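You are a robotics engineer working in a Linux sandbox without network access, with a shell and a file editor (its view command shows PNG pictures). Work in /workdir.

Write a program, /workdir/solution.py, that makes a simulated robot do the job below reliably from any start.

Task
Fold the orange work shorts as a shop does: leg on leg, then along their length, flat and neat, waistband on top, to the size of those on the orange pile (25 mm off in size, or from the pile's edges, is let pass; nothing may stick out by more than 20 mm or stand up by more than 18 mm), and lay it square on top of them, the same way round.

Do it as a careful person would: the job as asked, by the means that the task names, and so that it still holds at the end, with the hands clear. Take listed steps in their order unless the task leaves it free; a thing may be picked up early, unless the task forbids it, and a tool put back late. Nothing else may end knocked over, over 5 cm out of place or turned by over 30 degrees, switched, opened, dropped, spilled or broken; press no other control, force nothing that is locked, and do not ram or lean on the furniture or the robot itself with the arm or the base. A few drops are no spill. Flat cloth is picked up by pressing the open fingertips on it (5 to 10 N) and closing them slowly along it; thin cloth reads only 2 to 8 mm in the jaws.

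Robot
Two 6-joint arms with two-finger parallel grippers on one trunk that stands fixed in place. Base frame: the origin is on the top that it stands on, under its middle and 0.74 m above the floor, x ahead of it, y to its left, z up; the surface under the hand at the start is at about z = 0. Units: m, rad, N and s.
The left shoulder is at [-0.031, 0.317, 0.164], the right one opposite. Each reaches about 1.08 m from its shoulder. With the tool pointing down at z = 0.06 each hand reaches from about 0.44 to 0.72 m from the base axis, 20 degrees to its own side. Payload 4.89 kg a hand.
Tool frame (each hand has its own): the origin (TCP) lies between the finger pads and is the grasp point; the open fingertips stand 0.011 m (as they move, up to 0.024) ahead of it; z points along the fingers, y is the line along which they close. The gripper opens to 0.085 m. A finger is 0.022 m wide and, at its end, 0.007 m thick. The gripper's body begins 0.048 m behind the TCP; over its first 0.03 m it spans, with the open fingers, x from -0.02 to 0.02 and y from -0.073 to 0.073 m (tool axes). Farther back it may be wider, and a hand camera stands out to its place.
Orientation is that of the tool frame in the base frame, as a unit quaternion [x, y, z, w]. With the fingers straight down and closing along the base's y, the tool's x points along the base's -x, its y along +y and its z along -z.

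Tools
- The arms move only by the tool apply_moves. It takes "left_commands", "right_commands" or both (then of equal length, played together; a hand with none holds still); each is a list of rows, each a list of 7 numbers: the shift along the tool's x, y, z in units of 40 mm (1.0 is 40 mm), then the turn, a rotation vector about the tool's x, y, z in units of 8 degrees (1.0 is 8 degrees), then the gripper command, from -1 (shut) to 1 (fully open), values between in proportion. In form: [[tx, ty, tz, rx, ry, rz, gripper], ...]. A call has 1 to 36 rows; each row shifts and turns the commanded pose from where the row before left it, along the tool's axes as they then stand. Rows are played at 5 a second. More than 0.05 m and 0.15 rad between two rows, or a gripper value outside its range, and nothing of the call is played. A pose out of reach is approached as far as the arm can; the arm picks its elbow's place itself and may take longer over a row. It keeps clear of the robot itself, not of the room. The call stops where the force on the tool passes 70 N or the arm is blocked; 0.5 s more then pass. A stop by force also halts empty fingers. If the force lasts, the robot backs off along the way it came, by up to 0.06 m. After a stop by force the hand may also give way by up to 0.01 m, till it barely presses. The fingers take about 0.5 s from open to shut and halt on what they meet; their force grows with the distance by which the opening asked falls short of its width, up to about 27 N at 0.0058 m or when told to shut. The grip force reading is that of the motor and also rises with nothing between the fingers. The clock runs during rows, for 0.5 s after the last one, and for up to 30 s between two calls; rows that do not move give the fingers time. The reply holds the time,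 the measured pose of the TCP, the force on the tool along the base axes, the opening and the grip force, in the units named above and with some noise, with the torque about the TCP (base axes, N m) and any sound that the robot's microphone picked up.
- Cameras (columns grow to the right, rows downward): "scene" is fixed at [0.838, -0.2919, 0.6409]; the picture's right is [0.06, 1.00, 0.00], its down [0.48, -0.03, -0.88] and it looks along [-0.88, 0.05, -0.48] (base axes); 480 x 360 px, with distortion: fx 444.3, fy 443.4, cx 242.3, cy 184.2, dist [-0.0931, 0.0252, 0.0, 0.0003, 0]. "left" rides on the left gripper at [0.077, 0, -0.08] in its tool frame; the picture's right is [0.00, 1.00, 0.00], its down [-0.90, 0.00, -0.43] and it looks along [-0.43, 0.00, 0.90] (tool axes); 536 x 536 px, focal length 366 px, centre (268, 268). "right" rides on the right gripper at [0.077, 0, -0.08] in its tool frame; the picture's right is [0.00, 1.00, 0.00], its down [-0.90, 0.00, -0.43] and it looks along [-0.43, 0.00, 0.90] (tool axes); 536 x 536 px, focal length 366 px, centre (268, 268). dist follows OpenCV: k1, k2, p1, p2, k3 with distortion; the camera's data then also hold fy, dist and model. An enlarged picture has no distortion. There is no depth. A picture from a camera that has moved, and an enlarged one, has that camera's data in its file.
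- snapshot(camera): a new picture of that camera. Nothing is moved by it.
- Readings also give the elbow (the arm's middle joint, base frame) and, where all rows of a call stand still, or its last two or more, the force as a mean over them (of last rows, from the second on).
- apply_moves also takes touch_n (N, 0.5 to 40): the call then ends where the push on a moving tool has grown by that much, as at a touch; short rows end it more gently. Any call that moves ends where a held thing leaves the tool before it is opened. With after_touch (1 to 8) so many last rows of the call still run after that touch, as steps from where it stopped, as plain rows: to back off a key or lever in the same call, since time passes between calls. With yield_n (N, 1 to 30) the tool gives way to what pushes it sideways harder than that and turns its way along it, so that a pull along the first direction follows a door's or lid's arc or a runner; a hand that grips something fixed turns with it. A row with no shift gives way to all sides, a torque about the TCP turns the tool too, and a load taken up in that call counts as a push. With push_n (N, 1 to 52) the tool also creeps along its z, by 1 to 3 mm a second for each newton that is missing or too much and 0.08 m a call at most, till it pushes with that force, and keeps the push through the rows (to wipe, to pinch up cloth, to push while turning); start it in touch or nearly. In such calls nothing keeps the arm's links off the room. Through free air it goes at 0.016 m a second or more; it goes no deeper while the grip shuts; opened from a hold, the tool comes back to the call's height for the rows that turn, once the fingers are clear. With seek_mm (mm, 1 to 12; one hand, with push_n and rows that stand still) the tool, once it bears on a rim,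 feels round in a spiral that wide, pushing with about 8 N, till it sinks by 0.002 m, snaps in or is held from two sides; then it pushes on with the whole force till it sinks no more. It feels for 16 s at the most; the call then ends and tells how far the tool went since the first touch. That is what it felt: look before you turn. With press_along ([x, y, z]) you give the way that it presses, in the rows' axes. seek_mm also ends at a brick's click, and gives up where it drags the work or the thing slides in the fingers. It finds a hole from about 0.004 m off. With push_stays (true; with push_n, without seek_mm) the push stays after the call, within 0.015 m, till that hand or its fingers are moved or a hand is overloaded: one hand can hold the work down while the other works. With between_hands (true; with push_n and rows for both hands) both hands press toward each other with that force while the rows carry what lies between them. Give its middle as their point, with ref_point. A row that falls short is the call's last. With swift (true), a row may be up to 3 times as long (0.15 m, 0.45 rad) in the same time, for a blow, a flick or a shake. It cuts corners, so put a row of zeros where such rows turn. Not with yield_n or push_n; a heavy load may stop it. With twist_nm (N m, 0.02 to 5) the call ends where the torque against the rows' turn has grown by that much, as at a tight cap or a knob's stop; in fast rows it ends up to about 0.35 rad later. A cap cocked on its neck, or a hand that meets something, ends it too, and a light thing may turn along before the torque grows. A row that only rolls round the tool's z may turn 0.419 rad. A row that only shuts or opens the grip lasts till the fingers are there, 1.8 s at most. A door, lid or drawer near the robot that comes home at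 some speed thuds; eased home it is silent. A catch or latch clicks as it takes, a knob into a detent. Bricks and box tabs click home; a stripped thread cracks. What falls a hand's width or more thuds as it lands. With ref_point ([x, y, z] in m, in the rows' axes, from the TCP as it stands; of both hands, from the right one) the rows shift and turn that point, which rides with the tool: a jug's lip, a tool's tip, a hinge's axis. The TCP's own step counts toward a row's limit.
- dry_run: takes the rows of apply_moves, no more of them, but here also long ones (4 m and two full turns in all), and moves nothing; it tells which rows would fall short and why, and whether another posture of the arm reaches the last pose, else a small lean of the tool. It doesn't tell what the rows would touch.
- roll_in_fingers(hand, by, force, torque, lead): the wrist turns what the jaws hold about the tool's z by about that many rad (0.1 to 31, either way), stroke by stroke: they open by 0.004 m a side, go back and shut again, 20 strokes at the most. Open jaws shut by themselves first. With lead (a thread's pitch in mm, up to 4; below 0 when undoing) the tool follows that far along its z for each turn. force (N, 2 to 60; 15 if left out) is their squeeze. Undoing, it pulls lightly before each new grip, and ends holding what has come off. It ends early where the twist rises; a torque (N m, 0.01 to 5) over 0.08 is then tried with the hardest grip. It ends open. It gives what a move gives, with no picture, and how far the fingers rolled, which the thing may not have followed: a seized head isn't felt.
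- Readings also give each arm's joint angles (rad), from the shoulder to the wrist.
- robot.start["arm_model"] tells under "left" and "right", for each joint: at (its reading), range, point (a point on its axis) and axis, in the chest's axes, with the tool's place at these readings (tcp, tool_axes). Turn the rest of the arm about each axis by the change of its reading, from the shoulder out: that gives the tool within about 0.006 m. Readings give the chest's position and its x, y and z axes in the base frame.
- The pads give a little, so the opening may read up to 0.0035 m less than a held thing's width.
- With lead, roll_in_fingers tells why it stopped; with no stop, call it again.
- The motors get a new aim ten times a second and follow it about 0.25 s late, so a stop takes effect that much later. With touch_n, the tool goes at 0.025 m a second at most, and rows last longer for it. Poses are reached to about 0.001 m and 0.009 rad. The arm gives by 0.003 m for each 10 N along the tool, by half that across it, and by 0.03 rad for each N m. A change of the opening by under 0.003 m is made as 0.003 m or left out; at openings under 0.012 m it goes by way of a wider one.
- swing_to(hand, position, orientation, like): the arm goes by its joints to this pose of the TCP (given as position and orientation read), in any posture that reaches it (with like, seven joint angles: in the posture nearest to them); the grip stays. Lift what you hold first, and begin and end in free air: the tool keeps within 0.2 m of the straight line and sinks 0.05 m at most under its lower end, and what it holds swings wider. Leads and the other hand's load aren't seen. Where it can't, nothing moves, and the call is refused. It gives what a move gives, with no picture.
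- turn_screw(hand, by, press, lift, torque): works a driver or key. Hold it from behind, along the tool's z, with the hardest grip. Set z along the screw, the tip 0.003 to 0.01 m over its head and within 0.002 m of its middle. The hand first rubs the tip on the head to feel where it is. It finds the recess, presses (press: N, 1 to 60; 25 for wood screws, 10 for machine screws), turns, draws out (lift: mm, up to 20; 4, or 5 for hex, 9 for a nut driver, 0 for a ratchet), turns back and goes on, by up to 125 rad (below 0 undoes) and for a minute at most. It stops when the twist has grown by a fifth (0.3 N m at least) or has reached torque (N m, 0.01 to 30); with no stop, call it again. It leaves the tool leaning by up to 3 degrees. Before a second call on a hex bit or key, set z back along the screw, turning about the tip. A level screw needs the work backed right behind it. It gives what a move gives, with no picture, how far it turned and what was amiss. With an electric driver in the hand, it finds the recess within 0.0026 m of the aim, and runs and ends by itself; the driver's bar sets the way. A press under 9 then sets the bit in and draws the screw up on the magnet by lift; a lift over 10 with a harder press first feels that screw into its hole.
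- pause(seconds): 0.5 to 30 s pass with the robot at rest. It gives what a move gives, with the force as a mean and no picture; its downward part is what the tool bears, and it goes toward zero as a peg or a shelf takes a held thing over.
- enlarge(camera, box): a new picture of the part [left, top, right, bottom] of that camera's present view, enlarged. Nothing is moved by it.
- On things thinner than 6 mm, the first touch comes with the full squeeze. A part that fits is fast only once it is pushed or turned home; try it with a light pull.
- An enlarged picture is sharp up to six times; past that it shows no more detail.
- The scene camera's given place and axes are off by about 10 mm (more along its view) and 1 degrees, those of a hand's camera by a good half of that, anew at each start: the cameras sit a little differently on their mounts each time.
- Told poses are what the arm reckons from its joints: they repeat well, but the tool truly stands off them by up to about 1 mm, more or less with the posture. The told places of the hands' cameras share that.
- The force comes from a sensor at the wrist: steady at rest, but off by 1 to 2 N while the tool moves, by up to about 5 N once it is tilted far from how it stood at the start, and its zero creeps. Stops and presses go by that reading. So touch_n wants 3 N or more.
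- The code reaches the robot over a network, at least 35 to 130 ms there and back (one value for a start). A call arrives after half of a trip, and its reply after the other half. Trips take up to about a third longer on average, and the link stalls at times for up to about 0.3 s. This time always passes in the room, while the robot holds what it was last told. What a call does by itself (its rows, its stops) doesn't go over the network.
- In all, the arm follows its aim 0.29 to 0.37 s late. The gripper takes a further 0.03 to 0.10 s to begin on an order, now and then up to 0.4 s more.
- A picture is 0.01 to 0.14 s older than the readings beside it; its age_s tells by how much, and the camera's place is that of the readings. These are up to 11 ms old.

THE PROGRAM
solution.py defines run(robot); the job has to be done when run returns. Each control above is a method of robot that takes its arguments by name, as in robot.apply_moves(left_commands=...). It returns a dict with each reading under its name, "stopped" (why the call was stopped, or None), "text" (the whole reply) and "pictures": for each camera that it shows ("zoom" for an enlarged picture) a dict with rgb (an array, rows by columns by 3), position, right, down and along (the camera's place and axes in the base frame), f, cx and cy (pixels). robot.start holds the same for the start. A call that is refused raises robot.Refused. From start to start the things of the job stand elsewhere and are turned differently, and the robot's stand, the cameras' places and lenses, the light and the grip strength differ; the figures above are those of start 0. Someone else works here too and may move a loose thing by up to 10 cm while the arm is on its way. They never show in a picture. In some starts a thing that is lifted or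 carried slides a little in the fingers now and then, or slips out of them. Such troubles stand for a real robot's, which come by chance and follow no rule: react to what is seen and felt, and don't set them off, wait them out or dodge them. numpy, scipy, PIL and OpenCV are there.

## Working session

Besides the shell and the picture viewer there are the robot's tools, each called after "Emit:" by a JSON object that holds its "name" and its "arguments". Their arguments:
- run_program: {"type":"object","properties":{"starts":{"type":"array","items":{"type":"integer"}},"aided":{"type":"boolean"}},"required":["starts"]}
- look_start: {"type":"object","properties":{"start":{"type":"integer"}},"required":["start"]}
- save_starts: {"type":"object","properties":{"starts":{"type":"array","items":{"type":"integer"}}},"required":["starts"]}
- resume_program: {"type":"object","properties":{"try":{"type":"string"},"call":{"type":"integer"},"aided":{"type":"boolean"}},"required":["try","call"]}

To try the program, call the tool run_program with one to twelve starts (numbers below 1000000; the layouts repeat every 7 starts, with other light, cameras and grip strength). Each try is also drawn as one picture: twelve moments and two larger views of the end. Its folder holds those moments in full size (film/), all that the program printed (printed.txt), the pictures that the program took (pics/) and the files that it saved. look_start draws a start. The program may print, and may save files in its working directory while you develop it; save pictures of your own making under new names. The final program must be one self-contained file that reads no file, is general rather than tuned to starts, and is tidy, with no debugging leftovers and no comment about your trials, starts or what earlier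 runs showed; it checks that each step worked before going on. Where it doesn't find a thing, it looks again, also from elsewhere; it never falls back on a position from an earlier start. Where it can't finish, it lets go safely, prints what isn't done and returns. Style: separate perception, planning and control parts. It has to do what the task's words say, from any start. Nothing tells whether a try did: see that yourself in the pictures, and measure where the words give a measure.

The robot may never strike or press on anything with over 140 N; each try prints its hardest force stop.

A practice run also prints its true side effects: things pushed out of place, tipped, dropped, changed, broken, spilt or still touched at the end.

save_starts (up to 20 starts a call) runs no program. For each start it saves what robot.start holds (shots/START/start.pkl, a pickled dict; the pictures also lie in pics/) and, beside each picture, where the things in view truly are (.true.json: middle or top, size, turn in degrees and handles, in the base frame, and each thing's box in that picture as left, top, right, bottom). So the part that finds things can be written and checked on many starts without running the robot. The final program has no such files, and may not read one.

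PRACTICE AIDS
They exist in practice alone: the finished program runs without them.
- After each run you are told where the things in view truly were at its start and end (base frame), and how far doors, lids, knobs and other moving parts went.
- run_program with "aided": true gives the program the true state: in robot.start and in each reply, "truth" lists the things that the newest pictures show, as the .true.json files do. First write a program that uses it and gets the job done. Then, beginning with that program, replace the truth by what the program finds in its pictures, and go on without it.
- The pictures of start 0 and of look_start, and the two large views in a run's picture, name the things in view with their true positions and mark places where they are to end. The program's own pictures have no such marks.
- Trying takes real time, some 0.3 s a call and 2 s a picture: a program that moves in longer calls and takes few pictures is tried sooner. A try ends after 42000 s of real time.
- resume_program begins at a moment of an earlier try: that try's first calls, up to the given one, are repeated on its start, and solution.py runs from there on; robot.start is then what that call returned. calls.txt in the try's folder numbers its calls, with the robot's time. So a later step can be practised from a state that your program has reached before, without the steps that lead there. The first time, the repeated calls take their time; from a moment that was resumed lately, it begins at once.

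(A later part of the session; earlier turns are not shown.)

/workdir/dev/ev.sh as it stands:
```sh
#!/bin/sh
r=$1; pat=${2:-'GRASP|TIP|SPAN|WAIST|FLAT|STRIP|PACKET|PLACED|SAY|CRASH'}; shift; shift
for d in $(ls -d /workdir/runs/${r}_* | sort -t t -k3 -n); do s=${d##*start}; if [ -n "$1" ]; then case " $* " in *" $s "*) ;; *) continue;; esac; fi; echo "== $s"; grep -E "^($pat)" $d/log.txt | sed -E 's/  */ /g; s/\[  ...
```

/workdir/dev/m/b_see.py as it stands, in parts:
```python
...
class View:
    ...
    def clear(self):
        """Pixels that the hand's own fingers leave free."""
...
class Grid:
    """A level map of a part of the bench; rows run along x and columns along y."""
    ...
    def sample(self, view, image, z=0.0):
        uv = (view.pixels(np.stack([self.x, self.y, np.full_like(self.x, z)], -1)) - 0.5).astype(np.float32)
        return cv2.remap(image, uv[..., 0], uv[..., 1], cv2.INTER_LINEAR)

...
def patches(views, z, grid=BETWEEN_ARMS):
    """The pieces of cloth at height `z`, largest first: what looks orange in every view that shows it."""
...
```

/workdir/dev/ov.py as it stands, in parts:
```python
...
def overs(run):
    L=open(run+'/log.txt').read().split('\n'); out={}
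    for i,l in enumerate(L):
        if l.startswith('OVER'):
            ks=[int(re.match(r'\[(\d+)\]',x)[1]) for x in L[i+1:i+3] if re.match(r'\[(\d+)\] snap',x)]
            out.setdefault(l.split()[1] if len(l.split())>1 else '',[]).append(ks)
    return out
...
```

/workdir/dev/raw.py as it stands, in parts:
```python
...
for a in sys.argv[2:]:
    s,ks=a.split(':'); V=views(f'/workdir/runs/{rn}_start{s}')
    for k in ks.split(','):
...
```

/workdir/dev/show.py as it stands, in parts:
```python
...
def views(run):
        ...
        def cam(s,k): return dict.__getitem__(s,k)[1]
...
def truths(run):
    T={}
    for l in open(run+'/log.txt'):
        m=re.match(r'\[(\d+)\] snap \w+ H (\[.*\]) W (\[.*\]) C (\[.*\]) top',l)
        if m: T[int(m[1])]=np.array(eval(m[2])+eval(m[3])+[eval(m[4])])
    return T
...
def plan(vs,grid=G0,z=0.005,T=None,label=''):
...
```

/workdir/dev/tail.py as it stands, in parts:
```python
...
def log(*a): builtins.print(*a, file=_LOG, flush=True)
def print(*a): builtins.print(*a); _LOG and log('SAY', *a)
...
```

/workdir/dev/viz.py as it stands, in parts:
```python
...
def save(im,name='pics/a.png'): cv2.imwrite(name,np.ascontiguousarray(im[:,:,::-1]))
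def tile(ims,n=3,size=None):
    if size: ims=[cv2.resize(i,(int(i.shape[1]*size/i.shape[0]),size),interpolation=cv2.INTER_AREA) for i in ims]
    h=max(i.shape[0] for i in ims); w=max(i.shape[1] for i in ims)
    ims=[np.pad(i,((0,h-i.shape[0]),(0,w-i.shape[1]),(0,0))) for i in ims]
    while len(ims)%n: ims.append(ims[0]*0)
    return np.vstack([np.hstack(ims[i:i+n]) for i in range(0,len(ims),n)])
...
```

View /workdir/pics/a.png

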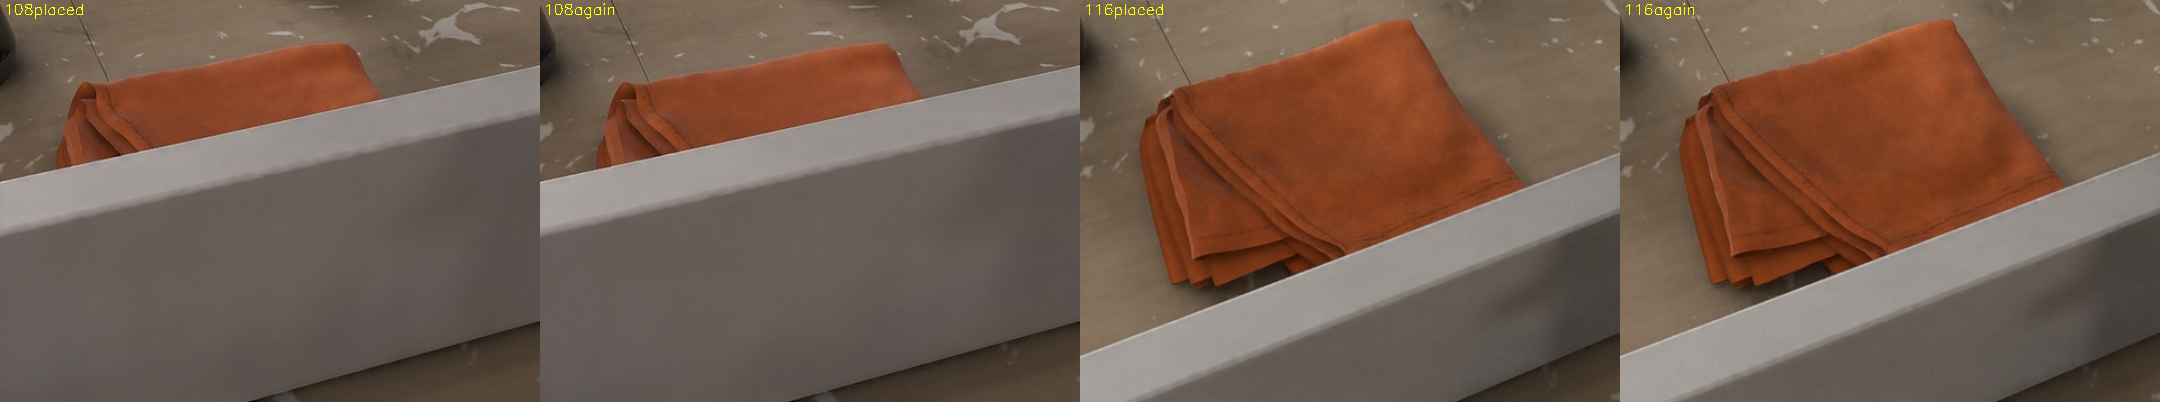

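```bash
cd /workdir && cat dev/ov.py; ls runs/019_start116/pics | tail -30; grep -n -E "OVER|snap" runs/019_start116/log.txt | tail -30 | cut -c1-80
```

```text
exec(open('/workdir/dev/show.py').read())
def overs(run):
    L=open(run+'/log.txt').read().split('\n'); out={}
    for i,l in enumerate(L):
        if l.startswith('OVER'):
            ks=[int(re.match(r'\[(\d+)\]',x)[1]) for x in L[i+1:i+3] if re.match(r'\[(\d+)\] snap',x)]
            out.setdefault(l.split()[1] if len(l.split())>1 else '',[]).append(ks)
    return out
if __name__=='__main__':
    rn,label=sys.argv[1],sys.argv[2]; ims=[]
    for run in sorted(glob.glob(f'/workdir/runs/{rn}_*'),key=lambda r:int(r.split('start')[1])):
        o=overs(run)
        for ks in o.get(label,[]):
            V=views(run);T=truths(run)
            ims.append(plan([V[k] for k in ks],T=T.get(ks[-1]),label=run.split('start')[1]+label))
    save(tile(ims,3 if len(ims)<10 else 4),'/workdir/pics/a.png')
193_right.json
193_right.png
195_left.json
195_left.png
196_right.json
196_right.png
197_zoom.json
197_zoom.png
198_zoom.json
198_zoom.png
199_zoom.json
199_zoom.png
200_zoom.json
200_zoom.png
201_zoom.json
201_zoom.png
202_zoom.json
202_zoom.png
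203_zoom.json
203_zoom.png
204_zoom.json
204_zoom.png
205_zoom.json
205_zoom.png
211_right.json
211_right.png
215_right.json
215_right.png
216_right.json
216_right.png
118:[89] snap left H [[0.532, 0.186, 0.001], [0.514, 0.162, 0.002]] W [[0.399, 0
119:[90] snap right H [[0.532, 0.186, 0.001], [0.514, 0.162, 0.002]] W [[0.399, 
121:[99] snap right H [[0.532, 0.186, 0.001], [0.514, 0.162, 0.002]] W [[0.399, 
126:[103] snap right H [[0.531, 0.186, 0.002], [0.514, 0.162, 0.002]] W [[0.4, 0
129:OVER other
130:[105] snap left H [[0.531, 0.186, 0.002], [0.514, 0.162, 0.002]] W [[0.4, 0.
131:[106] snap right H [[0.531, 0.186, 0.002], [0.514, 0.162, 0.002]] W [[0.4, 0
135:[109] snap right H [[0.531, 0.186, 0.002], [0.514, 0.162, 0.002]] W [[0.4, 0
140:[113] snap right H [[0.531, 0.186, 0.002], [0.514, 0.162, 0.002]] W [[0.4, 0
145:[117] snap right H [[0.531, 0.186, 0.002], [0.514, 0.162, 0.002]] W [[0.4, 0
151:[122] snap right H [[0.4, -0.345, 0.037], [0.376, -0.325, 0.036]] W [[0.486,
159:[129] snap right H [[0.399, -0.347, 0.037], [0.378, -0.324, 0.035]] W [[0.48
162:OVER placed
163:[131] snap left H [[0.399, -0.347, 0.037], [0.378, -0.324, 0.035]] W [[0.485
164:[132] snap right H [[0.399, -0.347, 0.037], [0.378, -0.324, 0.035]] W [[0.48
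167:[142] snap right H [[0.399, -0.347, 0.037], [0.378, -0.324, 0.035]] W [[0.48
171:[145] snap right H [[0.399, -0.347, 0.037], [0.378, -0.324, 0.035]] W [[0.48
173:[146] snap right H [[0.399, -0.347, 0.037], [0.378, -0.324, 0.035]] W [[0.48
177:[149] snap right H [[0.4, -0.346, 0.037], [0.379, -0.323, 0.035]] W [[0.485,
179:[150] snap right H [[0.4, -0.346, 0.037], [0.379, -0.323, 0.035]] W [[0.485,
184:[154] snap right H [[0.396, -0.348, 0.038], [0.376, -0.323, 0.036]] W [[0.48
186:[155] snap right H [[0.396, -0.348, 0.038], [0.376, -0.323, 0.036]] W [[0.48
191:[159] snap right H [[0.396, -0.347, 0.036], [0.376, -0.323, 0.035]] W [[0.48
194:OVER placed
195:[161] snap left H [[0.396, -0.347, 0.036], [0.376, -0.323, 0.035]] W [[0.482
196:[162] snap right H [[0.396, -0.347, 0.036], [0.376, -0.323, 0.035]] W [[0.48
203:[176] snap right H [[0.377, -0.8, 0.037], [0.358, -0.777, 0.035]] W [[0.464,
208:[180] snap right H [[0.285, -0.813, 0.037], [0.26, -0.795, 0.035]] W [[0.335
211:OVER end
212:[181] snap right H [[0.285, -0.813, 0.037], [0.26, -0.795, 0.035]] W [[0.335
```

```bash
cd /workdir && cat dev/show.py; python3 - <<'E'
exec(open('/workdir/dev/ov.py').read().split("if __name__")[0])
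run='/workdir/runs/019_start116'
V=views(run); o=overs(run); print(o)
ks=o['placed'][0]
a=[V[k].rgb for k in ks]; z=V[ks[-1]+2].rgb; print(z.shape, V[ks[-1]+2].focal)
z=cv2.resize(z,(536,536),interpolation=cv2.INTER_AREA)
save(np.hstack(a+[z]),'/workdir/pics/a.png')
E
```

```text
import sys,glob,re; sys.path.insert(0,'/workdir/dev')
import os
if os.path.exists('/workdir/pics/a.png'): os.remove('/workdir/pics/a.png')
from viz import load,save,tile
import pickle,os,json
exec(open('/workdir/dev/main.py').read()); np.set_printoptions(precision=3,suppress=True,linewidth=200)
def views(run):
    try: E=pickle.load(open(run+'/errors.pkl','rb'))
    except Exception: E={h:np.zeros(6) for h in HANDS}
    out={}; hand='right'; gaps={}; g={h:OPEN for h in HANDS}
    if os.path.exists(run+'/log.txt'):
      for l in open(run+'/log.txt'):
        m=re.match(r'\[(\d+)\] t=.*?g([\d.]+) \|.*?g([\d.]+)',l)
        if m: g=dict(left=float(m[2])/1000,right=float(m[3])/1000)
        m=re.match(r'\[(\d+)\] snap',l)
        if m: gaps[int(m[1])]=g
    calls=[int(l.split()[0]) for l in open(run+'/calls.txt') if l.split()[-1] in('snapshot','enlarge')]
    calls=iter(calls)
    for f in sorted(glob.glob(run+'/pics/*.png'),key=lambda f:int(os.path.basename(f).split('_')[0])):
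        k,cam=os.path.basename(f)[:-4].split('_'); k=int(k)
        if k==0: continue
        k=next(calls)
        if cam=='scene': out[k]=(f,cam,'right'); continue
        out[k]=(f,cam,hand:=(cam if cam!='zoom' else hand))
    class L(dict):
        def __getitem__(s,k):
            f,cam,hand=dict.__getitem__(s,k); p=load(f); v=View(p,hand,gaps.get(k,{hand:OPEN})[hand]).corrected(E[hand]); v.cam=cam; return v
        def cam(s,k): return dict.__getitem__(s,k)[1]
    return L(out)
def truths(run):
    T={}
    for l in open(run+'/log.txt'):
        m=re.match(r'\[(\d+)\] snap \w+ H (\[.*\]) W (\[.*\]) C (\[.*\]) top',l)
        if m: T[int(m[1])]=np.array(eval(m[2])+eval(m[3])+[eval(m[4])])
    return T
G0=Grid(0.05,0.6,-0.42,0.42,0.002)
def plan(vs,grid=G0,z=0.005,T=None,label=''):
    acc=0;W=0
    for v in vs:
        d=np.hypot(grid.x-v.origin[0],grid.y-v.origin[1]); w=(grid.sample(v,(v.clear() if v.cam!='zoom' else np.ones((536,536),np.uint8))*255,z)==255)*np.exp(-d*40)*(v.focal/366)**4+1e-30
        acc=acc+grid.sample(v,v.rgb,z)*w[...,None]; W=W+w
    im=np.ascontiguousarray((acc/W[...,None]).astype(np.uint8))
    for x in np.arange(-0.2,0.7,0.1):
        for y in np.arange(-1,0.7,0.1): cv2.circle(im,tuple(grid.cells((x,y)).round().astype(int)),1,(0,255,255) if abs(y)>0.01 else (255,255,255),-1)
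    if T is not None:
        for p,n in zip(T,('H0','H1','W2','W3','C')):
            c=tuple(grid.cells(p).round().astype(int)); cv2.circle(im,c,2,(0,255,0),-1); cv2.putText(im,n+(f' {p[2]*100:.0f}' if p[2]>0.025 else ''),(c[0]+4,c[1]),0,0.4,(0,255,0),1)
    cv2.putText(im,label,(3,12),0,0.45,(255,255,0),1); return im
{'HH': [[42, 43]], 'after': [[51, 52]], 'flat': [[60, 61]], 'half': [[69, 70], [82, 83]], 'packet': [[89, 90]], 'other': [[105, 106]], 'placed': [[131, 132], [161, 162]], 'end': [[181]]}
(536, 536, 3) 1153.5
```

View /workdir/pics/a.png

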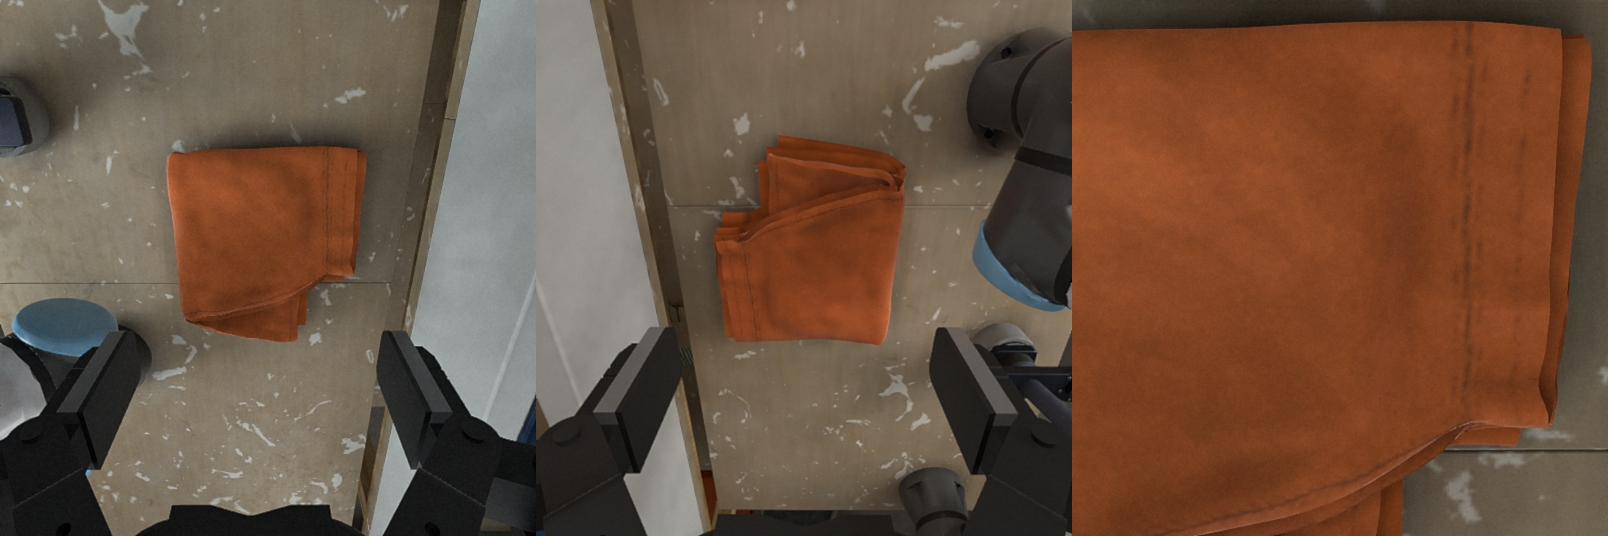

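```bash
cd /workdir && cat > dev/st.py <<'E'
exec(open('/workdir/dev/ov.py').read().split("if __name__")[0])
import time
def tex(v):
    g=np.log(v.rgb[...,:2].astype(np.float32).sum(2)+10); return g
def mosaic(vs,grid,z):
    out=np.zeros(grid.x.shape,np.float32); have=np.zeros(grid.x.shape,bool)
    for v in vs:
        m=grid.sample(v,v.mask,z)==255; s=grid.sample(v,v.tex,z); new=m&~have; out[new]=s[new]; have|=m
    return out,have
def prep(v,step,lo,hi):
    d=v.origin[2]-0.03; px=v.focal/d/1.1
    g=tex(v); v.tex=cv2.GaussianBlur(g,(0,0),max(0.4,lo*px))-cv2.GaussianBlur(g,(0,0),hi*px)
    v.mask=(v.clear() if v.cam!='zoom' else np.ones((536,536),np.uint8))*255
    return v
def sweep(A,B,grid,zs,win):
    S=[]
    blur=lambda x:cv2.GaussianBlur(x,(0,0),win/grid.step)
    for z in zs:
        a,_=mosaic(A,grid,z); b,_=mosaic(B,grid,z)
        a=a/np.sqrt(cv2.GaussianBlur(a*a,(0,0),0.003/grid.step)+1e-6); b=b/np.sqrt(cv2.GaussianBlur(b*b,(0,0),0.003/grid.step)+1e-6)
        S.append(blur(a*b)/np.sqrt(blur(a*a)*blur(b*b)+1e-9))
    return np.array(S)
if __name__=='__main__':
    rn,label=sys.argv[1],sys.argv[2]; ims=[]
    for s in sys.argv[3:]:
      run=f'/workdir/runs/{rn}_start{s}'; V=views(run); T=truths(run)
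      for ks in overs(run).get(label,[])[:int(os.environ.get('N',1))]:
        vs=[V[k] for k in ks]; k=ks[-1]+1; zs_=[]
        while k in V and V.cam(k)=='zoom':
            if V[k].origin[0]<0.7: zs_.append(V[k])
            k+=1
        P=patches(vs,0.02)[0].points; lo,hi=P.min(0)-0.015,P.max(0)+0.015
        grid=Grid(lo[0],hi[0],lo[1],hi[1],0.001); base=0.032*(label=='placed'); zs=base+np.arange(-0.004,0.055,0.001)
        for use in (vs,zs_):
            if not use: continue
            t=time.time(); use=[prep(v,0.001,float(os.environ.get('LO',0.0006)),float(os.environ.get('HI',0.004))) for v in use]
            A=[v for v in use if np.linalg.norm(v.origin-vs[0].origin)<0.05]; B=[v for v in use if np.linalg.norm(v.origin-vs[0].origin)>0.05]
            S=sweep(A,B,grid,zs,float(os.environ.get('WIN',0.006))); H=zs[S.argmax(0)]; C=S.max(0)
            im=cv2.applyColorMap(np.clip((H-base)/0.05*255,0,255).astype(np.uint8),cv2.COLORMAP_TURBO)[...,::-1].copy(); im[C<float(os.environ.get('TH',0.3))]=0
            cv2.putText(im,f'{s} med corr {np.median(C):.2f}',(3,12),0,0.45,(255,255,255),1); ims.append(im); print(s,time.time()-t)
        ims.append(plan(vs+zs_,grid,base+0.015,T=T.get(ks[-1]),label=s))
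    save(tile(ims,int(os.environ.get('C',3))),'/workdir/pics/a.png')
E
python3 dev/st.py 019 placed 108 116
```

```text
108 5.341407537460327
108 11.84242296218872
116 2.8857948780059814
116 8.314435005187988
```

View /workdir/pics/a.png

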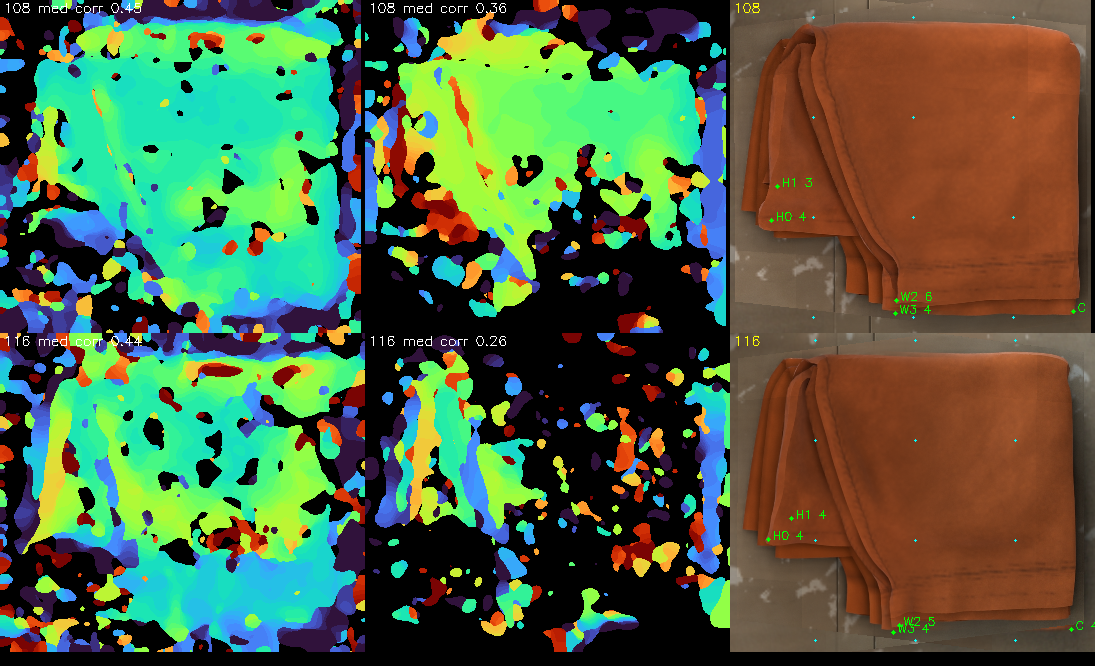

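```bash
cd /workdir && for r in 017 018 019; do W=230 dev/ev.sh $r 'FLAT|STRIP|PACKET' | grep -v '^==$' | sed -E 's/H,W,C/\n      HWC/' | grep -v HWC | awk '/^==/{h=$0;next}{print h, $0}' | cut -c1-175; done
```

```text
== 84 FLAT [.107 -.009] -.0 .015 lack [-.001 .007 .001 .015 .002 .012 . .012 .004 .007 -.01 .004] crotch .287 top .028 Wz [.009 .011]
== 84 STRIP True [.104 -.015] -.7 excess [-.005 -.009 -.001 .002 .005 .016] [-.002 -.008] [.305 .475] 
== 84 PACKET True [.245 .306] -92.1 [-.004 -.003] [.3 .275] 
== 85 FLAT [.115 -.013] -.2 .083 lack [.016 -.001 .06 .012 .073 .003 .075 -.013 .083 . .074 .121] crotch .285 top .032 Wz [.008 .008]
== 85 FLAT [.107 -.005] .1 .075 lack [-.001 -.002 .048 .004 .061 .007 .065 .015 .075 .034 .069 .071] crotch .285 top .034 Wz [.008 .006]
== 85 FLAT [.106 -.009] .8 .075 lack [.005 .005 .051 .001 .065 .003 .066 .011 .075 .03 .068 .07 ] crotch .288 top .034 Wz [.011 .005]
== 85 FLAT [.109 .005] -.5 .074 lack [-.004 .013 .046 -. .062 .002 .064 .002 .074 .015 .07 .031] crotch .278 top .029 Wz [.011 .006]
== 85 FLAT [.107 . ] .2 .075 lack [.002 .015 .049 .001 .064 .002 .068 . .075 .012 .069 .027] crotch .279 top .029 Wz [.012 .004]
== 85 FLAT [.108 -.009] 1.0 .025 lack [-.001 .001 .001 -.001 . .001 .003 .009 .01 .025 .031 .046] crotch .286 top .041 Wz [.012 .004]
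== 86 FLAT [.105 -.008] .9 .009 lack [.001 .001 .003 .009 .003 .007 .004 .008 .005 .008 .005 .007] crotch .277 top .028 Wz [.009 .009]
== 86 STRIP True [.099 -.008] -2.1 excess [-.003 .002 .012 .018 .02 .032] [-.003 -.01 ] [.321 .464] 
== 86 PACKET True [.24 .298] -89.9 [-.003 -.008] [.322 .283] 
== 87 FLAT [.039 .156] -39.7 inf lack [.246 -.006 .255 .003 .045 .002 -.065 -. .014 -.004 .099 .127] crotch .228 top .051 Wz [.009 .021]
== 87 FLAT [.108 -.01 ] 1.9 .09 lack [-.001 .005 .049 .061 .069 .078 .083 .08 .081 .09 .064 .098] crotch .284 top .048 Wz [.014 .01 ]
== 87 FLAT [.108 -.008] 1.9 .092 lack [.001 .005 .044 .061 .065 .079 .079 .081 .077 .092 .066 .1 ] crotch .286 top .047 Wz [.011 .009]
== 87 FLAT [.113 -.003] .5 .077 lack [-.001 -. .001 .053 .002 .07 .003 .071 .002 .077 -.008 .08 ] crotch .287 top .03 Wz [.021 .011]
== 87 FLAT [.108 -.001] 1.1 .093 lack [.001 .008 .002 .061 .002 .08 .003 .085 -.001 .093 -.012 .1 ] crotch .286 top .035 Wz [.023 .011]
== 87 FLAT [.113 .003] .4 .094 lack [.001 .013 .002 .066 .001 .083 .002 .088 -.001 .094 -.011 .091] crotch .285 top .036 Wz [.029 .011]
== 87 FLAT [.103 .003] -.9 .099 lack [.001 .017 .003 .073 .005 .091 -.006 .092 -.006 .099 -.017 .102] crotch .287 top .036 Wz [.029 .012]
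== 88 FLAT [.101 -.015] -1.7 .085 lack [.022 . .077 .004 .085 .005 .081 .003 .082 .005 .07 . ] crotch .277 top .028 Wz [.011 .02 ]
== 88 FLAT [.111 -.015] -1.8 .094 lack [.028 .001 .087 .005 .094 .003 .09 .003 .093 .001 .092 -.011] crotch .28 top .034 Wz [.014 .025]
== 88 FLAT [.107 -.015] -.9 .093 lack [.024 -.003 .086 .006 .09 .006 .09 .005 .093 .002 .087 -.001] crotch .283 top .037 Wz [.016 .028]
== 88 FLAT [.106 -.017] .6 .094 lack [.029 .001 .09 .006 .094 .006 .089 .001 .088 .001 .09 .003] crotch .272 top .041 Wz [.015 .032]
== 89 FLAT [.108 -.021] -.6 .019 lack [.019 -.001 .014 .006 .01 .004 .003 .003 .009 .002 .027 .008] crotch .284 top .035 Wz [.006 .011]
== 89 FLAT [.113 -.005] -.4 .005 lack [.005 .003 .002 .004 .001 .001 -.004 . -.002 -.001 .013 .021] crotch .285 top .037 Wz [.005 .009]
== 89 STRIP True [.113 -.008] -2.4 excess [-.001 .007 .013 .027 .028 .01 ] [-.003 -.006] [.322 .467] 
== 89 PACKET True [.241 .305] -91.2 [-.004 -.001] [.32 .282] 
== 90 FLAT [.092 -.013] -3.1 .087 lack [.013 -.002 .079 .004 .087 .002 .083 . .086 -.001 .07 -.007] crotch .276 top .038 Wz [.008 .009]
== 91 FLAT [.112 -.001] .7 .081 lack [-. .013 .002 .058 .002 .072 -.001 .073 .002 .081 -.003 .071] crotch .284 top .038 Wz [.009 .009]
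== 91 FLAT [.108 -.001] 1.2 .092 lack [.001 .006 .002 .062 .001 .078 .002 .084 . .092 -.005 .079] crotch .284 top .028 Wz [.012 .008]
== 91 FLAT [.104 .001] .4 .083 lack [.006 .011 . .07 .001 .083 . .082 -.002 .081 -.01 .073] crotch .286 top .029 Wz [.012 .009]
== 91 FLAT [.104 . ] -.5 .09 lack [.002 .013 -.001 .065 .005 .083 .003 .085 .003 .09 -.001 .083] crotch .28 top .028 Wz [.015 .014]
== 92 FLAT [.102 .013] -.6 .027 lack [-.002 .027 .003 .021 .001 .015 .003 .009 .004 .009 -.002 .003] crotch .276 top .033 Wz [.009 .014]
== 92 FLAT [.118 -.003] -3.3 .007 lack [.003 .007 -. .005 -.001 -.002 . -.005 .007 -.005 .042 .002] crotch .286 top .032 Wz [.01 .009]
== 92 STRIP True [.138 -.004] 2.0 excess [-.007 -.01 -.005 -.003 -.001 .003] [-.002 -.007] [.295 .469] 
== 92 PACKET True [.24 .298] -91.9 [-.004 -.004] [.299 .269] 
== 93 FLAT [.108 -.003] 1.6 .069 lack [.003 .004 .003 .051 .002 .064 -. .064 .004 .069 .431 .065] crotch .287 top .038 Wz [.017 .011]
== 93 FLAT [.106 -.006] -.5 .064 lack [.004 -.003 .001 .047 . .058 .003 .059 .009 .064 .04 .062] crotch .288 top .03 Wz [.015 .009]
== 93 FLAT [.109 -.006] .2 .082 lack [.002 -.005 .001 .051 .002 .066 .004 .072 .009 .082 .033 .075] crotch .285 top .033 Wz [.016 .008]
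== 93 FLAT [.103 -.003] -.8 .002 lack [-.002 -.004 -.004 .002 -.006 . -.005 -.001 .001 -.002 .021 .013] crotch .289 top .031 Wz [.011 .012]
== 93 STRIP True [.101 -.008] -.6 excess [.006 -.007 -.001 .002 .009 .017] [-.001 -.005] [.308 .472] 
== 93 PACKET True [.224 .295] -87.7 [-.002 -.003] [.313 .273] 
== 94 FLAT [.106 -.019] .6 .021 lack [.011 .002 .021 .004 .014 .002 .009 .001 .008 -.003 .01 -.005] crotch .284 top .026 Wz [.01 .022]
== 95 FLAT [.103 -.027] .8 .099 lack [.023 -. .079 .003 .089 .001 .09 -. .099 .02 .09 .068] crotch .283 top .041 Wz [.009 .017]
== 95 FLAT [.109 . ] .0 .09 lack [.006 .009 .069 .001 .09 .004 .088 -.002 .09 .001 .119 .02 ] crotch .279 top .032 Wz [.006 .004]
== 95 FLAT [.106 -.013] -.6 .105 lack [.02 -.001 .081 .003 .1 .004 .101 -.011 .105 -.01 .107 -.009] crotch .28 top .038 Wz [.007 .006]
== 96 FLAT [.097 -.022] -2.7 .08 lack [.036 -.001 .037 .005 .049 .002 .06 .001 .08 .002 .094 .002] crotch .277 top .039 Wz [.007 .018]
== 96 FLAT [.108 -.013] .6 .054 lack [.016 .005 .02 .004 .042 .004 .048 .003 .054 -.001 .06 .034] crotch .286 top .037 Wz [.013 .005]
== 96 FLAT [.098 .006] 1.3 .076 lack [.01 .034 .001 .027 .01 .052 .019 .061 .015 .076 .031 .079] crotch .281 top .034 Wz [.011 .004]
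== 96 FLAT [.099 .008] 1.2 .071 lack [.008 .021 .001 .031 .011 .053 .019 .057 .017 .071 .042 .076] crotch .275 top .033 Wz [.015 .004]
== 97 FLAT [-.006 -.152] 30.3 inf lack [-.006 .263 -.001 .262 . .255 .001 .02 .015 -.037 .086 .092] crotch .244 top .041 Wz [.007 .01 ]
== 97 FLAT [.085 .023] -.6 .069 lack [.005 .069 . .066 . .058 .005 .053 .019 .046 .021 .09 ] crotch .288 top .044 Wz [.024 .029]
== 98 FLAT [.102 -.012] .6 .016 lack [. -.008 .001 .007 .003 .009 .006 .014 .015 .016 .021 .014] crotch .284 top .034 Wz [.01 .008]
== 98 STRIP True [.103 -.012] 1.2 excess [-.003 -.013 -.006 -.003 -.002 .007] [-.002 -.011] [.296 .476] 
== 98 PACKET False [.233 .277] -88.9 [-.002 -.007] [.289 .286] 
== 100 FLAT [.099 -.003] -.5 .01 lack [-. .005 . .004 .004 . .008 -. .01 .004 .006 .002] crotch .279 top .027 Wz [.007 .015]
== 100 STRIP True [.098 -.005] -.3 excess [-.001 -.004 .001 .004 .003 .012] [-.001 -.009] [.302 .472] 
== 100 PACKET True [.241 .285] -90.9 [-.002 -.005] [.298 .273] 
== 101 FLAT [.037 -.157] 36.6 inf lack [.001 .204 . .24 .001 .243 .002 .008 .005 -.032 .126 .106] crotch .223 top .058 Wz [.002 .011]
== 101 FLAT [.091 .125] -9.1 inf lack [-.005 .147 .003 .195 .003 .182 -.004 .181 -.001 .199 -.002 .223] crotch .25 top .053 Wz [.01 .039]
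== 102 FLAT [.063 -.182] 43.0 inf lack [.027 .178 .001 .219 .001 .227 -.001 .015 .02 -.056 .143 .107] crotch .219 top .059 Wz [.009 .013]
== 102 FLAT [.095 -.019] .0 .01 lack [.006 -.007 .001 .003 . .004 .006 .006 .01 .003 .05 .022] crotch .277 top .045 Wz [.01 .008]
== 102 STRIP True [.095 -.019] .3 excess [-.002 -.004 -.006 -. . .005] [-.001 -.009] [.294 .469] 
== 102 PACKET True [.238 .287] -91.2 [-.003 -.003] [.295 .284] 
== 103 FLAT [.046 -.139] 32.2 inf lack [.003 .205 -.003 .239 .004 .029 .009 -.087 .017 -.008 .15 .125] crotch .207 top .056 Wz [.007 .015]
== 103 FLAT [.107 -.043] -1.6 .125 lack [.062 . .107 .003 .118 .002 .116 -.01 .125 -. .147 .392] crotch .246 top .05 Wz [.041 .017]
== 104 FLAT [.109 .001] -.4 .023 lack [.001 .005 .002 .006 .003 .005 .006 -.002 .012 .005 .043 .029] crotch .263 top .03 Wz [.008 .01 ]
== 104 STRIP True [.1 -.001] .6 excess [-.011 -.015 -.008 -.005 .003 -.009] [-.003 -.005] [.295 .465] 
== 104 PACKET True [.235 .28 ] -90.5 [-.005 -.005] [.288 .279] 
== 105 FLAT [.108 .117] -31.1 inf lack [.026 .097 -.015 .011 .001 -.021 .012 -.053 .066 .077 .186 .226] crotch .278 top .043 Wz [.043 .022]
== 105 FLAT [.093 -.019] 2.3 .071 lack [.044 .01 .071 .003 .067 .001 .052 -.001 .047 .005 .114 .014] crotch .261 top .044 Wz [.036 .027]
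== 106 FLAT [.099 -.021] 1.5 .011 lack [.011 -.004 .003 .005 . .004 .003 .003 .009 .004 .035 .042] crotch .279 top .032 Wz [.008 .006]
== 106 STRIP True [.1 -.016] 2.0 excess [-.003 -.011 -.009 -.007 -.006 -.039] [-.002 -.011] [.285 .466] 
== 106 PACKET True [.238 .285] -91.0 [-.002 -.006] [.291 .277] 
== 107 FLAT [.098 .038] -.5 .089 lack [-.004 .089 .005 .085 .003 .075 -.003 .067 -.003 .056 .009 .048] crotch .288 top .055 Wz [.024 .023]
== 107 FLAT [.102 -.06 ] -1.9 inf lack [.105 .006 .11 .003 .114 .002 .114 . .125 -.002 .123 .149] crotch .284 top .049 Wz [.027 .019]
== 108 FLAT [.076 .017] -2.9 .018 lack [.005 -.001 .002 .001 .001 .004 .002 .009 . .018 -.001 .001] crotch .276 top .033 Wz [.008 .007]
== 108 STRIP True [.093 .025] -2.8 excess [-.002 .009 .013 .022 .023 .032] [-.002 -.006] [.326 .466] 
== 108 STRIP True [.093 .024] -3.2 excess [-.002 .011 .016 .026 .027 .034] [-.002 -.006] [.331 .467] 
== 108 PACKET True [.234 .28 ] -89.0 [-.004 -.003] [.316 .281] 
== 109 FLAT [.091 .058] -6.5 inf lack [.008 .002 -. .009 .005 .03 -.003 .03 .002 .044 .289 .289] crotch .236 top .045 Wz [.009 .03 ]
== 111 FLAT [.068 -.17 ] 41.8 inf lack [. .216 .002 .241 .004 .07 -. -.027 .013 .019 .138 .106] crotch .219 top .063 Wz [.011 .013]
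== 113 FLAT [.014 -.159] 34.1 inf lack [-. .225 .001 .254 .001 .066 .002 . .014 -.009 .093 .096] crotch .239 top .046 Wz [.012 .013]
== 115 FLAT [.104 -.007] 1.6 .014 lack [. . .002 .005 .004 .004 .004 .008 .014 .011 .061 .055] crotch .273 top .041 Wz [.011 .009]
== 115 STRIP True [.1 -. ] -.6 excess [-.006 -.006 -.003 . -.001 -.02 ] [-.001 -.004] [.288 .469] 
== 115 STRIP True [.092 .013] -4.0 excess [.003 -.002 .004 .011 .009 -.006] [-.002 -.004] [.3 .468] 
== 115 PACKET True [.227 .279] -88.1 [-.007 -.004] [.302 .29 ] 
== 115 PACKET False [.227 .28 ] -88.7 [-.005 -.003] [.304 .297] 
== 116 FLAT [.099 .001] 1.6 .013 lack [.003 -.008 .003 .013 .004 .01 -. -.002 .002 .001 .086 .119] crotch .275 top .038 Wz [.011 .007]
== 116 STRIP True [.092 -.004] 1.3 excess [.001 -.003 -. .013 .01 .009] [-.002 -.004] [.312 .466] 
== 116 STRIP True [.095 -.011] 2.7 excess [.007 .003 .002 .012 .007 .014] [-.002 -.003] [.308 .465] 
== 116 PACKET True [.228 .279] -89.4 [-.003 -.003] [.309 .277] 
== 116 PACKET True [.228 .279] -89.4 [-.003 -.003] [.309 .282] 
```

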